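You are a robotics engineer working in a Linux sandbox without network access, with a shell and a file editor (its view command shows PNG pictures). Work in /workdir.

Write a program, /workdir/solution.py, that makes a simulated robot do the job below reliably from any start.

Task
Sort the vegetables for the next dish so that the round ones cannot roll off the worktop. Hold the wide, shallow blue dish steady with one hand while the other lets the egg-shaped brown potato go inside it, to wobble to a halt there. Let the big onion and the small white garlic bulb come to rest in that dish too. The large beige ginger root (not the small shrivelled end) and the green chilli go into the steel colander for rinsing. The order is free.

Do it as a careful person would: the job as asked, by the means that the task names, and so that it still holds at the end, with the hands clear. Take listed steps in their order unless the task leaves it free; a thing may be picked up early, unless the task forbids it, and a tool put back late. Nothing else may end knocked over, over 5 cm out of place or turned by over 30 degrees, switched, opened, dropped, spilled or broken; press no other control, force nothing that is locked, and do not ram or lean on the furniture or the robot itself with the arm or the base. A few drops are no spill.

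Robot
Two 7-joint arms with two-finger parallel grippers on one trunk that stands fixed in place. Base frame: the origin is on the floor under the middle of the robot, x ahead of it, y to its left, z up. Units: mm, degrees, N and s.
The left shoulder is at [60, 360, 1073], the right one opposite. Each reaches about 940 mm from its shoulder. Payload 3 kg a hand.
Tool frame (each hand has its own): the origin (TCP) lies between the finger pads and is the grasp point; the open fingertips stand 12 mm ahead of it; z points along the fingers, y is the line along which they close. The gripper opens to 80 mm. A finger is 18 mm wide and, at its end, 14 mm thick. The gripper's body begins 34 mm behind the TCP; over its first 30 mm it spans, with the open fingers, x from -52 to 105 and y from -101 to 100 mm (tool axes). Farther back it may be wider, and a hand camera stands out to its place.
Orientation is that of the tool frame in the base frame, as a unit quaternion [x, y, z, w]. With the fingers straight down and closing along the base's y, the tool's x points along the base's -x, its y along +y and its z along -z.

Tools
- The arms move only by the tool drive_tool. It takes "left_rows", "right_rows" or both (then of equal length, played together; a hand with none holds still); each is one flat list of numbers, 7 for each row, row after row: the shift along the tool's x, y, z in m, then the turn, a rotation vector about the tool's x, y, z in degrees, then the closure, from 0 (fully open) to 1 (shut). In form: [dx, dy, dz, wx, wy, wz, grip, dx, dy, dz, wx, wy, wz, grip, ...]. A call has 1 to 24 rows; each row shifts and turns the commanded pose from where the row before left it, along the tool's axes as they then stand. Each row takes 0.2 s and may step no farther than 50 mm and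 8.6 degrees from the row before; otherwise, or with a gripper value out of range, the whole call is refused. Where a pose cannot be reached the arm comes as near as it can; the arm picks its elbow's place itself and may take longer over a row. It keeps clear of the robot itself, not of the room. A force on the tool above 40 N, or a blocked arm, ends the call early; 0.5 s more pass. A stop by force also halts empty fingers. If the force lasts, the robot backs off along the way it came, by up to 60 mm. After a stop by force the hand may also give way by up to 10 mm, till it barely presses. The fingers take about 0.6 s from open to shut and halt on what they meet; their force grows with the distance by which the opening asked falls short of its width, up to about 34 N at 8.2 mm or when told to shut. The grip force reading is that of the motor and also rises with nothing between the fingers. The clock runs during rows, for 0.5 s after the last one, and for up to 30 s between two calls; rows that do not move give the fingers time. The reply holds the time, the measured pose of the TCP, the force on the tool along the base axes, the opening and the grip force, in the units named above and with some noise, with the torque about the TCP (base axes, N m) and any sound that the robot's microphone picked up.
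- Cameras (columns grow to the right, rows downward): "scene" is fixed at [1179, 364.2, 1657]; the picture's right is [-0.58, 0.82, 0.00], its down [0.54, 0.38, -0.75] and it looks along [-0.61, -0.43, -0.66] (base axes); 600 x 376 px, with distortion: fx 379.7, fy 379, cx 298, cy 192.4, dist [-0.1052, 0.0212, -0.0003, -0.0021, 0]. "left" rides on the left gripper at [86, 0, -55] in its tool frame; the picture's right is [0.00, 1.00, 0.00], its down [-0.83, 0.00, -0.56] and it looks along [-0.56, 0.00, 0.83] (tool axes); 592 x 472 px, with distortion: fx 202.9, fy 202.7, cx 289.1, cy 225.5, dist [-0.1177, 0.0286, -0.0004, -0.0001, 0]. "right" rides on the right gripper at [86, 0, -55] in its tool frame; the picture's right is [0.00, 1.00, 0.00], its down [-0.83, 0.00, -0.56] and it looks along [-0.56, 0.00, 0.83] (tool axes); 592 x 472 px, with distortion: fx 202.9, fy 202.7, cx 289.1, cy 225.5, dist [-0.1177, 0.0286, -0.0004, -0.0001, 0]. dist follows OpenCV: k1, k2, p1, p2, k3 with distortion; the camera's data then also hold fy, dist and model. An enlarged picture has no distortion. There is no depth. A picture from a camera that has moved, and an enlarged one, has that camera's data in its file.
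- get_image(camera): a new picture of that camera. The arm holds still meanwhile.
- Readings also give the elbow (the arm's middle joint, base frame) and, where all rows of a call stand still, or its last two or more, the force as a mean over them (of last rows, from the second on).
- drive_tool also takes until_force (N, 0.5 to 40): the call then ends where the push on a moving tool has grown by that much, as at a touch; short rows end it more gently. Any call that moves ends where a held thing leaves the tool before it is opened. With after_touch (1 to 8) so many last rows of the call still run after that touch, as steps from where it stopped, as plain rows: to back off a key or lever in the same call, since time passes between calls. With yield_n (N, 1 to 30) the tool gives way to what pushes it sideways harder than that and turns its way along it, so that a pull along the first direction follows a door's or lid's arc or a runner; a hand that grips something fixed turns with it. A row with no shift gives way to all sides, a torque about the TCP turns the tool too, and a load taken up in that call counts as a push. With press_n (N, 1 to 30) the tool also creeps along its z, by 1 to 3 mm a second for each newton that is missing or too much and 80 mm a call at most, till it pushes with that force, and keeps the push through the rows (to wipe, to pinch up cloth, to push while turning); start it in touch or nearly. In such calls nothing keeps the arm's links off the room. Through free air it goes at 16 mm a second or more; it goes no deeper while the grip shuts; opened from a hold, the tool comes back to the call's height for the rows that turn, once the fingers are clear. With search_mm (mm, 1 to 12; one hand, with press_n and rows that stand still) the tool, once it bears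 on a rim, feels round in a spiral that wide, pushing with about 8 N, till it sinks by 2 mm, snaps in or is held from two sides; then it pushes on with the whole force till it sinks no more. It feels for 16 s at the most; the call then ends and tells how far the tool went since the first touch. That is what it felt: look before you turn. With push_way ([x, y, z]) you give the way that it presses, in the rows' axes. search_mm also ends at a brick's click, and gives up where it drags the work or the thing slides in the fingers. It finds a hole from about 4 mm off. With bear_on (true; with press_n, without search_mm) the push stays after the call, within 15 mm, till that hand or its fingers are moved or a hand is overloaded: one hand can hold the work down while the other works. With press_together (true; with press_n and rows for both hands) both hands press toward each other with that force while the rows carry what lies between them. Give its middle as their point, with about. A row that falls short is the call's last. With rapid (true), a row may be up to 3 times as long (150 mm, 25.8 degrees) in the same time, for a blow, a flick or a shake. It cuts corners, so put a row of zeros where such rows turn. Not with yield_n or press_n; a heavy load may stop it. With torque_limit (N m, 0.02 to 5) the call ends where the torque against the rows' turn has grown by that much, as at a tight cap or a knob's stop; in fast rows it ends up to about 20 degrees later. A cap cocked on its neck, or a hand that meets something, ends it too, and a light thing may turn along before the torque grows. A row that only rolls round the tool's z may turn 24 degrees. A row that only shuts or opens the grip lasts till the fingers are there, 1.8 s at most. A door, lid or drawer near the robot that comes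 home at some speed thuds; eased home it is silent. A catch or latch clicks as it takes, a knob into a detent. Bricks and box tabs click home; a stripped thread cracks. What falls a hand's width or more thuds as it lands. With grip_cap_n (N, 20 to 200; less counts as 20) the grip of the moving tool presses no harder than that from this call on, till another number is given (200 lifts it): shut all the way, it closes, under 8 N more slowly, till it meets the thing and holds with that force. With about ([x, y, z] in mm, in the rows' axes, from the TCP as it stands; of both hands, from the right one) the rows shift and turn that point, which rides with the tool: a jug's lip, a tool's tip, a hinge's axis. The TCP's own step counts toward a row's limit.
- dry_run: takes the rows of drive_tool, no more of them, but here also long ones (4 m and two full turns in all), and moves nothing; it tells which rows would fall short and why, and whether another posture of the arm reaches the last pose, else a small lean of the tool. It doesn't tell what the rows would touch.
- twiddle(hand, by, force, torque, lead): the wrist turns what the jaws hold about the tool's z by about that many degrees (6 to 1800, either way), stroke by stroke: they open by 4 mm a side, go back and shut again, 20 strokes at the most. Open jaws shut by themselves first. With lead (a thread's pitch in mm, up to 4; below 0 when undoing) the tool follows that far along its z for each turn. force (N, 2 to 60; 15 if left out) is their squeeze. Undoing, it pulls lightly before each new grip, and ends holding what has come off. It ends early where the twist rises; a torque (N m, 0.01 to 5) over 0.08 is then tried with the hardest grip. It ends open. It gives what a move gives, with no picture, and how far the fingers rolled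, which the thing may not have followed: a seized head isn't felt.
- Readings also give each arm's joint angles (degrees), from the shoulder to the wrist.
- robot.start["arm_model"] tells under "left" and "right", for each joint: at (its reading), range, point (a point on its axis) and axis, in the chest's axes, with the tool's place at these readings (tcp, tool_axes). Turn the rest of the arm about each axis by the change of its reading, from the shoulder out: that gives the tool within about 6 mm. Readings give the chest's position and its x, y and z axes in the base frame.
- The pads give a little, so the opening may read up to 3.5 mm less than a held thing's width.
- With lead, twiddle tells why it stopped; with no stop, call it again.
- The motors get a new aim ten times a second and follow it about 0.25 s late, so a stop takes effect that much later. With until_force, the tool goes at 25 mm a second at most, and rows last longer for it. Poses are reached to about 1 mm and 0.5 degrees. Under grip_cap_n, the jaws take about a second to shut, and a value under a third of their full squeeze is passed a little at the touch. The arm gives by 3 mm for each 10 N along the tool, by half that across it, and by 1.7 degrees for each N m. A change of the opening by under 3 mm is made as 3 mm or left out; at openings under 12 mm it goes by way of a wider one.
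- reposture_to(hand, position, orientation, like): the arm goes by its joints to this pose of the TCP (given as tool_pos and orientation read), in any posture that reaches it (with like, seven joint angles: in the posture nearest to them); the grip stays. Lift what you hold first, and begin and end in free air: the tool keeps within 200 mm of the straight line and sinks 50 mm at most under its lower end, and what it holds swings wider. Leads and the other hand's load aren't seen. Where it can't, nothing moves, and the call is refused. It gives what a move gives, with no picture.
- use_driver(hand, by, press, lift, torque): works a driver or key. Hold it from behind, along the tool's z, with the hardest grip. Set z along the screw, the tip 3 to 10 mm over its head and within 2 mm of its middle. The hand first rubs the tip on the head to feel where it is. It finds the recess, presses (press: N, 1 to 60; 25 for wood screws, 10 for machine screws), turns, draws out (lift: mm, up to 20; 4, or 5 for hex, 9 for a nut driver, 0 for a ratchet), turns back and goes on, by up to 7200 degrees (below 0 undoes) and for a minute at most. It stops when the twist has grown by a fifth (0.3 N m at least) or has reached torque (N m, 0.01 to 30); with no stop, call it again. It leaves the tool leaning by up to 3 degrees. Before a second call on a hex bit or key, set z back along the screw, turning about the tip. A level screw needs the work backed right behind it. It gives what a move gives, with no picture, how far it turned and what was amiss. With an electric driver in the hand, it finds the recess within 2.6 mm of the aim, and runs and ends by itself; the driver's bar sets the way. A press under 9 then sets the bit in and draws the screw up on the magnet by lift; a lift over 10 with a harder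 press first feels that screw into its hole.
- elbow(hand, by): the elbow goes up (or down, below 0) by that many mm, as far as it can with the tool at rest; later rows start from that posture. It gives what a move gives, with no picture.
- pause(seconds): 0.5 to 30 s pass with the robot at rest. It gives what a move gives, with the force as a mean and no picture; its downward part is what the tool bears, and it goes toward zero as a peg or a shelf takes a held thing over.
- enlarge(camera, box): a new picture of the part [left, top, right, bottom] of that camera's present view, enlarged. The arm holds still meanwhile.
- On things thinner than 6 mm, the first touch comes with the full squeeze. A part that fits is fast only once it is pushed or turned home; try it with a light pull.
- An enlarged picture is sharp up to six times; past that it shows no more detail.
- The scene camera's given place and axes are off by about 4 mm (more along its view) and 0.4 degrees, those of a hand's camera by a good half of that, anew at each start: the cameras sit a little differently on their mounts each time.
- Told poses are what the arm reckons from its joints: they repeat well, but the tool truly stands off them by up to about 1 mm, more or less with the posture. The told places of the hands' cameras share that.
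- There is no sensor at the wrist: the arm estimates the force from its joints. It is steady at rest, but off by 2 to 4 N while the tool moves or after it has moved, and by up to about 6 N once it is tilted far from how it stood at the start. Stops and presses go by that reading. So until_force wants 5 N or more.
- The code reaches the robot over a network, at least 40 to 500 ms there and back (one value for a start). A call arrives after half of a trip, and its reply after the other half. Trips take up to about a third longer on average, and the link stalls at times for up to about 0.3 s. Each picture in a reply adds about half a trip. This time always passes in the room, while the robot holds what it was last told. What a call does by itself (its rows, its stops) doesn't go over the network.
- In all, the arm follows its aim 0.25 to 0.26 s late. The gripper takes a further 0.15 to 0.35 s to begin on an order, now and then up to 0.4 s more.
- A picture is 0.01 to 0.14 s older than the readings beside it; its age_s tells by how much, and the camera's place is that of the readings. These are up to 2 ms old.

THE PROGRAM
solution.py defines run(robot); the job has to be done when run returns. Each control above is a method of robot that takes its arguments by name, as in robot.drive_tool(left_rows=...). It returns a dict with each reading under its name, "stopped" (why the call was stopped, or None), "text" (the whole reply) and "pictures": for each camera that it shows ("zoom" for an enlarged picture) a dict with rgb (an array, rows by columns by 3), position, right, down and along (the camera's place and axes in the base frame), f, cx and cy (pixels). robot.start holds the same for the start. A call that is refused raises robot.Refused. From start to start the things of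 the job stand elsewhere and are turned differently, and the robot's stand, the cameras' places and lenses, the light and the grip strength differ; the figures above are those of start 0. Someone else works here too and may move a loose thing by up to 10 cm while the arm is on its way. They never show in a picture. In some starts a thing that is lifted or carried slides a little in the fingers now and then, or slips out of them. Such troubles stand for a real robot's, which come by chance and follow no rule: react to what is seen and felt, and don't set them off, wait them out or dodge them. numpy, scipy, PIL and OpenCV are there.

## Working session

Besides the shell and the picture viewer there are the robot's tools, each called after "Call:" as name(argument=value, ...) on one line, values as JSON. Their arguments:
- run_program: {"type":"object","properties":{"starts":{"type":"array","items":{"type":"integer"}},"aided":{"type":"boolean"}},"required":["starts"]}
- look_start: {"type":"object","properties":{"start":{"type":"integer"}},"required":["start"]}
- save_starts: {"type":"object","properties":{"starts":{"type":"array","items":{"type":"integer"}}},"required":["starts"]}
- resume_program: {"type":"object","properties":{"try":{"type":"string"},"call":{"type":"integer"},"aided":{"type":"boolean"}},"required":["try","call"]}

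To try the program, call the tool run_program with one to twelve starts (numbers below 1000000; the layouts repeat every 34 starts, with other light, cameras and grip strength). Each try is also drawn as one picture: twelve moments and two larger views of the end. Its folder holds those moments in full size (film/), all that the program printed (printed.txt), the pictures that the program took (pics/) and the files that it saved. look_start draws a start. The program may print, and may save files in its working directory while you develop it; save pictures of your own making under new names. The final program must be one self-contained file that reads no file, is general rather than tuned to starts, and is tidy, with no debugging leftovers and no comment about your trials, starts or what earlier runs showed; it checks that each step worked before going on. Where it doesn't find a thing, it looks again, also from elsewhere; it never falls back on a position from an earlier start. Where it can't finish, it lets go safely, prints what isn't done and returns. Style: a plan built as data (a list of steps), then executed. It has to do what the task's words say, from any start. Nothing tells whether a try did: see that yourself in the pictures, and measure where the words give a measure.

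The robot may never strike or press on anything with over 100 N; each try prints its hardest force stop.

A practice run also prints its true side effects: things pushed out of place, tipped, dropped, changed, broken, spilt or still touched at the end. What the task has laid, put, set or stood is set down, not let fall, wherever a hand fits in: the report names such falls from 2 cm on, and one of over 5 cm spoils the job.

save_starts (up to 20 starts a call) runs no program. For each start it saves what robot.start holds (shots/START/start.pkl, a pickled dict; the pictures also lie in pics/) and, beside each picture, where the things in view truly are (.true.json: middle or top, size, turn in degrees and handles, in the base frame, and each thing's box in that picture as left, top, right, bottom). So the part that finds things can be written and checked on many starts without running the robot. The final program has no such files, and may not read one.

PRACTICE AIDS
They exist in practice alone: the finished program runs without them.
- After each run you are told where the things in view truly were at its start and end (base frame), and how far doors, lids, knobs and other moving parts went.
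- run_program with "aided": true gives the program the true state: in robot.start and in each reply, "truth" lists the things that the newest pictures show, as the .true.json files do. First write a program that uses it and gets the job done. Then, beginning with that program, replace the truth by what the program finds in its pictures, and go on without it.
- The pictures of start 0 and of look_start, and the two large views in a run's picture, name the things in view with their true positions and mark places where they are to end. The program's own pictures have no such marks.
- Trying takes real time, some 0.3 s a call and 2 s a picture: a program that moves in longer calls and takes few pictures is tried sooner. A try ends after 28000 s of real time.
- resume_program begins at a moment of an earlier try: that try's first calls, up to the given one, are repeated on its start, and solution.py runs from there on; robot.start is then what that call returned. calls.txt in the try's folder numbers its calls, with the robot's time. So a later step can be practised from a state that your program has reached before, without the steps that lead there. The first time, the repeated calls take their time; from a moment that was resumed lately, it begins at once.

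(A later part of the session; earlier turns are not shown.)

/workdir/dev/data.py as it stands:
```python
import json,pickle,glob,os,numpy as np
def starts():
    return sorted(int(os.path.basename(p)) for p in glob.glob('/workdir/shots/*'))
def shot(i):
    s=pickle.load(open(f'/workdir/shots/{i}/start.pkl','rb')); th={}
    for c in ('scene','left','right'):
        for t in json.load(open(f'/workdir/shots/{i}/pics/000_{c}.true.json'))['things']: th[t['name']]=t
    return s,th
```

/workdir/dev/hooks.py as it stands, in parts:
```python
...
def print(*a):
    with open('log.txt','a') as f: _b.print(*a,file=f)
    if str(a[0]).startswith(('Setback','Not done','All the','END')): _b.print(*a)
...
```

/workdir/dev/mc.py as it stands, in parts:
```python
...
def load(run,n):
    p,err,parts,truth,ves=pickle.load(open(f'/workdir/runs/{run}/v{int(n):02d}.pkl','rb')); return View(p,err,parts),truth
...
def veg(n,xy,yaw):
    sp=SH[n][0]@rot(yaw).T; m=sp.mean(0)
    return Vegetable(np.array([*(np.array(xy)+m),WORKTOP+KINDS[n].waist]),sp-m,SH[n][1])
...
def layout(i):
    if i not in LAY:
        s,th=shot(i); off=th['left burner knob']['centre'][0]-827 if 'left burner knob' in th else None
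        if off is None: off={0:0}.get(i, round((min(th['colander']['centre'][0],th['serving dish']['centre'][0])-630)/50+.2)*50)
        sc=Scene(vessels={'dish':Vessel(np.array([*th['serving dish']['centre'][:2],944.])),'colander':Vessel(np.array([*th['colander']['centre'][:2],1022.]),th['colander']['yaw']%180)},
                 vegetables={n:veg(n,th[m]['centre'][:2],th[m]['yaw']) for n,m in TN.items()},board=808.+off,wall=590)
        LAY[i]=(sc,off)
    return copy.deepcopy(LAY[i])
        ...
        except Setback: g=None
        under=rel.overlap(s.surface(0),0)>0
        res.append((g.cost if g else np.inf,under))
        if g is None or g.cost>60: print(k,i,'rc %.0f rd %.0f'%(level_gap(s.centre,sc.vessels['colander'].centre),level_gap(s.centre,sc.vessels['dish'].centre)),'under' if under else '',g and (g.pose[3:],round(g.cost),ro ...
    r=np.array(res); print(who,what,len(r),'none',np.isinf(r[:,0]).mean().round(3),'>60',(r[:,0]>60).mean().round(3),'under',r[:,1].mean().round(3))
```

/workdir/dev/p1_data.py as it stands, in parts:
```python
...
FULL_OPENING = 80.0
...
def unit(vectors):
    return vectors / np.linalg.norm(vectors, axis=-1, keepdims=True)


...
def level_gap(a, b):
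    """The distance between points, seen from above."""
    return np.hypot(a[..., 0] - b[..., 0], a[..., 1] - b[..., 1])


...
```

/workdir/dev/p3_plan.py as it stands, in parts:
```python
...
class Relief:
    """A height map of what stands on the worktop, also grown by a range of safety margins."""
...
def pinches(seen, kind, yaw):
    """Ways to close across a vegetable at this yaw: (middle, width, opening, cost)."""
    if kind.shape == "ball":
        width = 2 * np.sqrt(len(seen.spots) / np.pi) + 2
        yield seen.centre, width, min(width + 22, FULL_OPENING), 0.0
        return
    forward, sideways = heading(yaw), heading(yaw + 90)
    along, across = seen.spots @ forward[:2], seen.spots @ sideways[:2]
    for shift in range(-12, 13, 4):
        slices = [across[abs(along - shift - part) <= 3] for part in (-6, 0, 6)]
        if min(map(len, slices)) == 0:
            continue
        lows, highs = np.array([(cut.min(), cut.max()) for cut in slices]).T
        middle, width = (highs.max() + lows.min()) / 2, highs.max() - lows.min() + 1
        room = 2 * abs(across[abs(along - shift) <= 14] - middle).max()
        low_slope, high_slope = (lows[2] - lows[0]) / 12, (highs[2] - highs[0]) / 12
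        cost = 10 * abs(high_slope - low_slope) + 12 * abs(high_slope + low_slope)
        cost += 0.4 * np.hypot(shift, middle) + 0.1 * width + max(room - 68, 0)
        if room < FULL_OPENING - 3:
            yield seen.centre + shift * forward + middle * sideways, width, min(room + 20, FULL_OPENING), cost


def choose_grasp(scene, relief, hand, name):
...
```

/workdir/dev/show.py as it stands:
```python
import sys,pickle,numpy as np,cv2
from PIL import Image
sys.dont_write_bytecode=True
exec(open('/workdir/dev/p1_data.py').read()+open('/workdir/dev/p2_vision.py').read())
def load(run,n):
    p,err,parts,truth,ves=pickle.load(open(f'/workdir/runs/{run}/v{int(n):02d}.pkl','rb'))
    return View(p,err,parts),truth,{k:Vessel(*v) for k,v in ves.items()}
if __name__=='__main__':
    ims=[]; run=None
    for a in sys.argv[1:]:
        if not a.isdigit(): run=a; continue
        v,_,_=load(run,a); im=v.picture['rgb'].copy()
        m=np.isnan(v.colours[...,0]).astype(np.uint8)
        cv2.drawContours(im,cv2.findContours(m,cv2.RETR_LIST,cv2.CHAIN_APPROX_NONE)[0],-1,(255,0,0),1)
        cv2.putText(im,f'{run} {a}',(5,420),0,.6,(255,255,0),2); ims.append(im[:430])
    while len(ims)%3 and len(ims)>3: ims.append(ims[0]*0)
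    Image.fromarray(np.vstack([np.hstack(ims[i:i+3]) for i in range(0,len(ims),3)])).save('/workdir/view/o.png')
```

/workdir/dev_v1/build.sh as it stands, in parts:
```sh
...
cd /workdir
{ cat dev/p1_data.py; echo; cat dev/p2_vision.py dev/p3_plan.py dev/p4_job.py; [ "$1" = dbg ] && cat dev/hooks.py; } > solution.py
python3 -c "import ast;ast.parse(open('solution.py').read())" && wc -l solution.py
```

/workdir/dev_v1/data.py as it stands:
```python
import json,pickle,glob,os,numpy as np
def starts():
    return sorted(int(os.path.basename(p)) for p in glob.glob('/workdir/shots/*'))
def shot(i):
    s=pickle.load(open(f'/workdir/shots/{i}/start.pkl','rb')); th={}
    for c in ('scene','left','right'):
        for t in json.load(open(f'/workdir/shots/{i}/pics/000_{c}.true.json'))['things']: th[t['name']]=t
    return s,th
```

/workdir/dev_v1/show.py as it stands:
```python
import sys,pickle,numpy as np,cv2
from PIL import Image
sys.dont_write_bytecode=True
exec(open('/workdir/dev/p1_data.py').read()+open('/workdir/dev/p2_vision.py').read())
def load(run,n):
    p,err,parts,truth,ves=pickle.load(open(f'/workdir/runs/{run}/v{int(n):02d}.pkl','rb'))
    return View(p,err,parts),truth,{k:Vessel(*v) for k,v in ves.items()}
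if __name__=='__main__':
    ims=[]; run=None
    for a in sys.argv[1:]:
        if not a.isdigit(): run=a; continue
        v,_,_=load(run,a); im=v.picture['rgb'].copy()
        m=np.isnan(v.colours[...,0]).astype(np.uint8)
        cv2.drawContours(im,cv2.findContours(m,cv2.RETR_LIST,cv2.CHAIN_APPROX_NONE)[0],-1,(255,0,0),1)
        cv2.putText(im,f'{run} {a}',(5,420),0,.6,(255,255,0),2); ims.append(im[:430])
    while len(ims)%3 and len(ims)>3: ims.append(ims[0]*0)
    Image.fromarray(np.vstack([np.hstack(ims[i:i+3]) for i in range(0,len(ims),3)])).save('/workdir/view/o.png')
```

```bash
cd /workdir; cat > /tmp/q.py <<'EOF'
__name__='x'
exec(open('/workdir/dev/mc.py').read())
import glob
for run in ('011_start4','013_start9','013_start11','014_start16','013_start15','011_start2'):
    seen=set()
    for f in sorted(glob.glob(f'/workdir/runs/{run}/v??.pkl'))[:36]:
        tr=pickle.load(open(f,'rb'))[3]
        if 'ginger root' in tr and tr['ginger root']['centre'][2]<916: seen.add((*tr['ginger root']['centre'][:2],tr['ginger root']['yaw']))
    sc,off=layout(int(run.split('start')[1]))
    for x,y,yaw in seen:
        s=veg('ginger',(x,y),yaw); p=s.centre[:2]+s.spots
        print(run,x,y,yaw,{n:round(np.linalg.norm(p-v.centre[:2],axis=1).min()) for n,v in sc.vessels.items()},'xmax',round(p[:,0].max()-off))
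EOF
python3 /tmp/q.py; python3 dev/show.py 013_start9 2 13 14; grep -E "LOOK|moved" runs/013_start9/log.txt | sed -n 8,20p | cut -c1-150
```

```text
011_start4 818.0 -310.0 -58.0 {'dish': 210, 'colander': 275} xmax 807
011_start4 770.0 -239.0 -63.0 {'dish': 125, 'colander': 323} xmax 758
011_start4 787.0 -265.0 -62.0 {'dish': 156, 'colander': 303} xmax 775
013_start9 764.0 -260.0 77.0 {'dish': 165, 'colander': 175} xmax 697
013_start9 744.0 -191.0 102.0 {'dish': 97, 'colander': 245} xmax 675
013_start11 662.0 -335.0 138.0 {'dish': 250, 'colander': 238} xmax 654
013_start11 719.0 -373.0 131.0 {'dish': 283, 'colander': 208} xmax 709
013_start11 660.0 -344.0 142.0 {'dish': 261, 'colander': 229} xmax 654
014_start16 700.0 -249.0 104.0 {'dish': 163, 'colander': 203} xmax 731
014_start16 685.0 -339.0 99.0 {'dish': 249, 'colander': 114} xmax 717
014_start16 701.0 -242.0 103.0 {'dish': 156, 'colander': 210} xmax 732
014_start16 689.0 -312.0 100.0 {'dish': 222, 'colander': 140} xmax 721
013_start15 744.0 -189.0 56.0 {'dish': 155, 'colander': 202} xmax 730
013_start15 751.0 -179.0 59.0 {'dish': 148, 'colander': 213} xmax 736
011_start2 740.0 -200.0 -90.0 {'dish': 158, 'colander': 194} xmax 721
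has_moved colander {} False views 6 7
   truth moved chilli [ 730. -473.  945.] [ 738. -475.  932.] tilt 36
LOOK v08 right chilli@col~[-1.3 -3.6] colander~[-0.8 -1.1]
LOOK v09 right chilli@col~[-1.3 -3.5] colander~[-0.8 -1. ]
LOOK v10 right ginger~[2.5 2.4]
LOOK v11 right ginger~[2.6 2.5]
   truth moved ginger [ 764. -260.  914.] [ 744. -191.  914.] tilt 0
LOOK v12 right dish~[-0.2 -0.8] ginger~[ 2.1 -3.4]
LOOK v13 right dish~[-0.8 -0.8] ginger~[0.1 2.2]
LOOK v14 right ginger~[0.1 2.6]
   truth moved ginger [ 744. -191.  914.] [ 730. -482. 1072.] tilt 17
has_moved colander {'if_unseen': True} False views 15 15
   truth moved ginger [ 730. -482. 1072.] [ 730. -481.  958.] tilt 16
```

```bash
cd /workdir; python3 - <<'EOF'
def sub(path, old, new):
    s=open(path).read(); assert s.count(old)==1,(path,old,s.count(old)); open(path,'w').write(s.replace(old,new))
P3='dev/p3_plan.py'
sub(P3,'for shift in range(-12, 13, 4):','for shift in range(-48, 49, 4) if kind.shape == "flat" else range(-12, 13, 4):')
sub(P3,'        if room < FULL_OPENING - 3:','        if room < FULL_OPENING - 3 and abs(high_slope - low_slope) < 1.2:')
EOF
cat >> dev/mc.py <<'EOF'
EOF
python3 - <<'EOF'
s=open('/workdir/dev/mc.py').read()
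s=s.replace("""        under=rel.overlap""","""        if g is None and len(sys.argv)>4:
            vn=min(sc.vessels,key=lambda n:level_gap(sc.vessels[n].centre,s.centre)); v=sc.vessels[vn]
            v.centre=v.centre+42*unit((v.centre-s.centre)*(1,1,0)); rel=Relief(sc,None,what); print('   shifted',vn,end=' ')
            try: g=choose_grasp(sc,rel,h,what)
            except Setback: g=None
        under=rel.overlap""").replace("g.cost>60:","g.cost>75:")
open('/workdir/dev/mc.py','w').write(s)
EOF
(python3 dev/mc.py ginger ginger 160 v > /tmp/a.txt &  python3 dev/mc.py chilli chilli 160 v > /tmp/b.txt; wait); cat /tmp/a.txt; grep -E "None|shifted|chilli" /tmp/b.txt
```

```text
   shifted colander 9 9 rc 152 rd 282 under (array([-55., -20.,  12.]), 75, 21, 'off 41') 1.2s
38 18 rc 162 rd 307 under (array([-80., -20.,  12.]), 87, 53, 'off 27') 1.2s
   shifted colander    shifted colander    shifted colander    shifted colander 89 9 rc 150 rd 306 under (array([-95., -10.,   0.]), 75, 45, 'off 37') 0.8s
   shifted colander    shifted colander 126 6 rc 168 rd 265 under (array([-90., -20.,  12.]), 78, 60, 'off 28') 0.9s
131 11 rc 161 rd 398 under (array([115.,  20., -12.]), 113, 50, 'off 35') 1.3s
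132 12 rc 153 rd 287 under (array([-95., -10.,   0.]), 86, 67, 'off 27') 0.9s
   shifted colander 157 17 rc 143 rd 314 under (array([-95., -20.,  12.]), 94, 29, 'off 41') 1.5s
ginger ginger 160 none 0.0 >60 0.069 under 0.388
   shifted colander 28 8 rc 338 rd 94 under (array([40.,  0.,  0.]), 110, 24, 'off 50') 2.0s
   shifted colander 44 4 rc 426 rd 84 under (array([-50., -10., -12.]), 139, 35, 'off 38') 1.8s
   shifted colander 101 1 rc 143 rd 287 under (array([20., 10., 12.]), 114, 14, 'off 57') 1.7s
   shifted colander 135 15 rc 126 rd 327 under (array([-15., -10.,  12.]), 104, 16, 'off 45') 2.0s
chilli chilli 160 none 0.0 >60 0.112 under 0.45
```

```bash
cd /workdir; (for a in "colander ginger" "colander chilli" "garlic garlic" "onion onion"; do python3 dev/mc.py $a 80 | grep -E "None|none"; done > /tmp/a.txt &  for a in "dish ginger" "dish chilli" "dish garlic" "potato potato" "dish potato" "onion garlic" "potato garlic" "ginger chilli"; do python3 dev/mc.py $a 80 | grep -E "None|none"; done > /tmp/b.txt; wait); cat /tmp/a.txt /tmp/b.txt
```

```text
0 0 rc 148 rd 219 under None 0.9s
11 11 rc 148 rd 321 under None 1.3s
18 18 rc 152 rd 246 under None 1.0s
49 9 rc 140 rd 210 under None 1.2s
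66 6 rc 140 rd 234 under None 0.8s
69 9 rc 127 rd 210 under None 1.1s
colander ginger 80 none 0.075 >60 0.162 under 0.125
55 15 rc 130 rd 256 under None 1.8s
63 3 rc 146 rd 197 under None 2.1s
colander chilli 80 none 0.025 >60 0.075 under 0.125
garlic garlic 80 none 0.0 >60 0.0 under 0.0
onion onion 80 none 0.0 >60 0.0 under 0.0
dish ginger 80 none 0.0 >60 0.0 under 0.138
dish chilli 80 none 0.0 >60 0.038 under 0.175
dish garlic 80 none 0.0 >60 0.0 under 0.05
potato potato 80 none 0.0 >60 0.0 under 0.0
dish potato 80 none 0.0 >60 0.0 under 0.0
onion garlic 80 none 0.0 >60 0.0 under 0.05
potato garlic 80 none 0.0 >60 0.0 under 0.05
ginger chilli 80 none 0.0 >60 0.0 under 0.0
```

```bash
cd /workdir; python3 - <<'EOF'
import sys; sys.path.insert(0,'/workdir/dev'); sys.dont_write_bytecode=True
from data import *
import collections
N=collections.defaultdict(list)
for i in range(20):
    s,th=shot(i)
    for n,t in th.items(): N[n].append((t['centre'],t.get('size')))
import glob
for f in glob.glob('/workdir/runs/01[34]*/v0[12].pkl'):
    for n,t in pickle.load(open(f,'rb'))[3].items(): N[n].append((t['centre'],t.get('size')))
for n,v in N.items(): c=np.array([x[0] for x in v]); print(n,len(v),c.min(0),c.max(0),v[0][1])
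EOF
python3 dev/show.py 014_start17 1 2
```

```text
potato 44 [558. 113. 926.] [762. 468. 926.] [91.0, 66.0, 53.0]
serving dish 44 [ 632. -100.  922.] [740.   0. 922.] [230.0, 226.0, 45.0]
onion 44 [568. 155. 939.] [817. 498. 939.] [74.0, 74.0, 78.0]
garlic bulb 44 [576.  66. 926.] [823. 344. 926.] [56.0, 56.0, 51.0]
ginger root 44 [ 672. -373.  914.] [ 821. -189.  914.] [93.0, 66.0, 28.0]
colander 44 [ 608. -601.  962.] [ 730. -430.  962.] [300.0, 236.0, 125.0]
chilli 44 [ 543. -336.  911.] [ 705. -168.  911.] [124.0, 19.0, 22.0]
left burner knob 30 [ 827. -280.  917.] [ 927. -180.  917.] None
middle burner knob 28 [ 827. -400.  917.] [ 927. -300.  917.] None
whole chayote 26 [940. 220. 952.] [1050.  340.  955.] [110.0, 78.0, 60.0]
kitchen scale tare button 23 [845. 393. 919.] [945. 493. 919.] None
wooden board 24 [930. 165. 911.] [1030.  265.  911.] [360.0, 250.0, 22.0]
red silicone spatula 20 [ 943. -499.  912.] [ 993. -399.  912.] [312.0, 52.0, 12.0]
turner 12 [940. -15. 910.] [990.  35. 910.] [327.0, 77.0, 19.0]
kitchen scale 10 [930. 450. 909.] [930. 500. 909.] [170.0, 220.0, 18.0]
```

View /workdir/view/o.png

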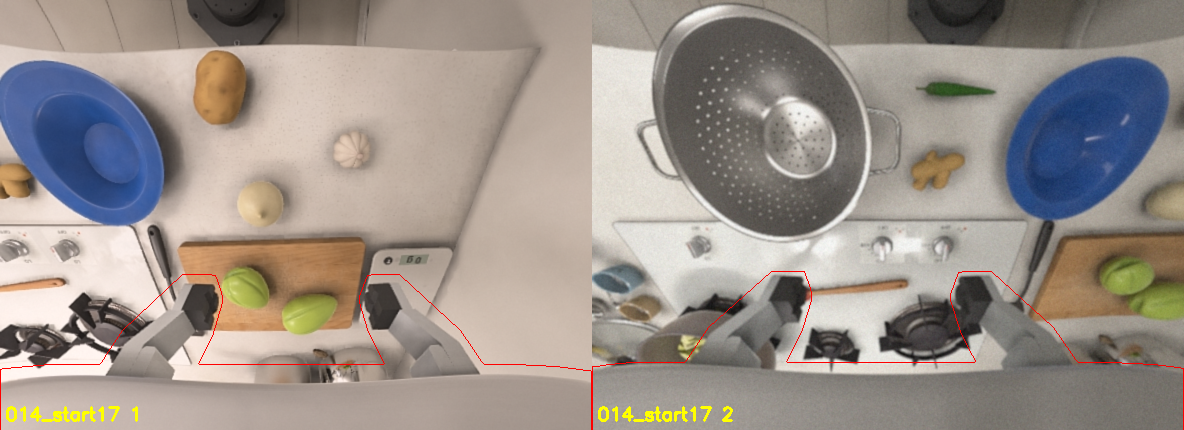

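```bash
cd /workdir; python3 - <<'EOF'
import sys; sys.path.insert(0,'/workdir/dev'); sys.dont_write_bytecode=True
from data import *
import cv2
from PIL import Image
s,th=shot(13); a=cv2.resize(s['pictures']['scene']['rgb'],None,fx=2.6,fy=2.6,interpolation=cv2.INTER_CUBIC)
Image.fromarray(a).save('view/o.png')
EOF
```

```text
(no output)
```

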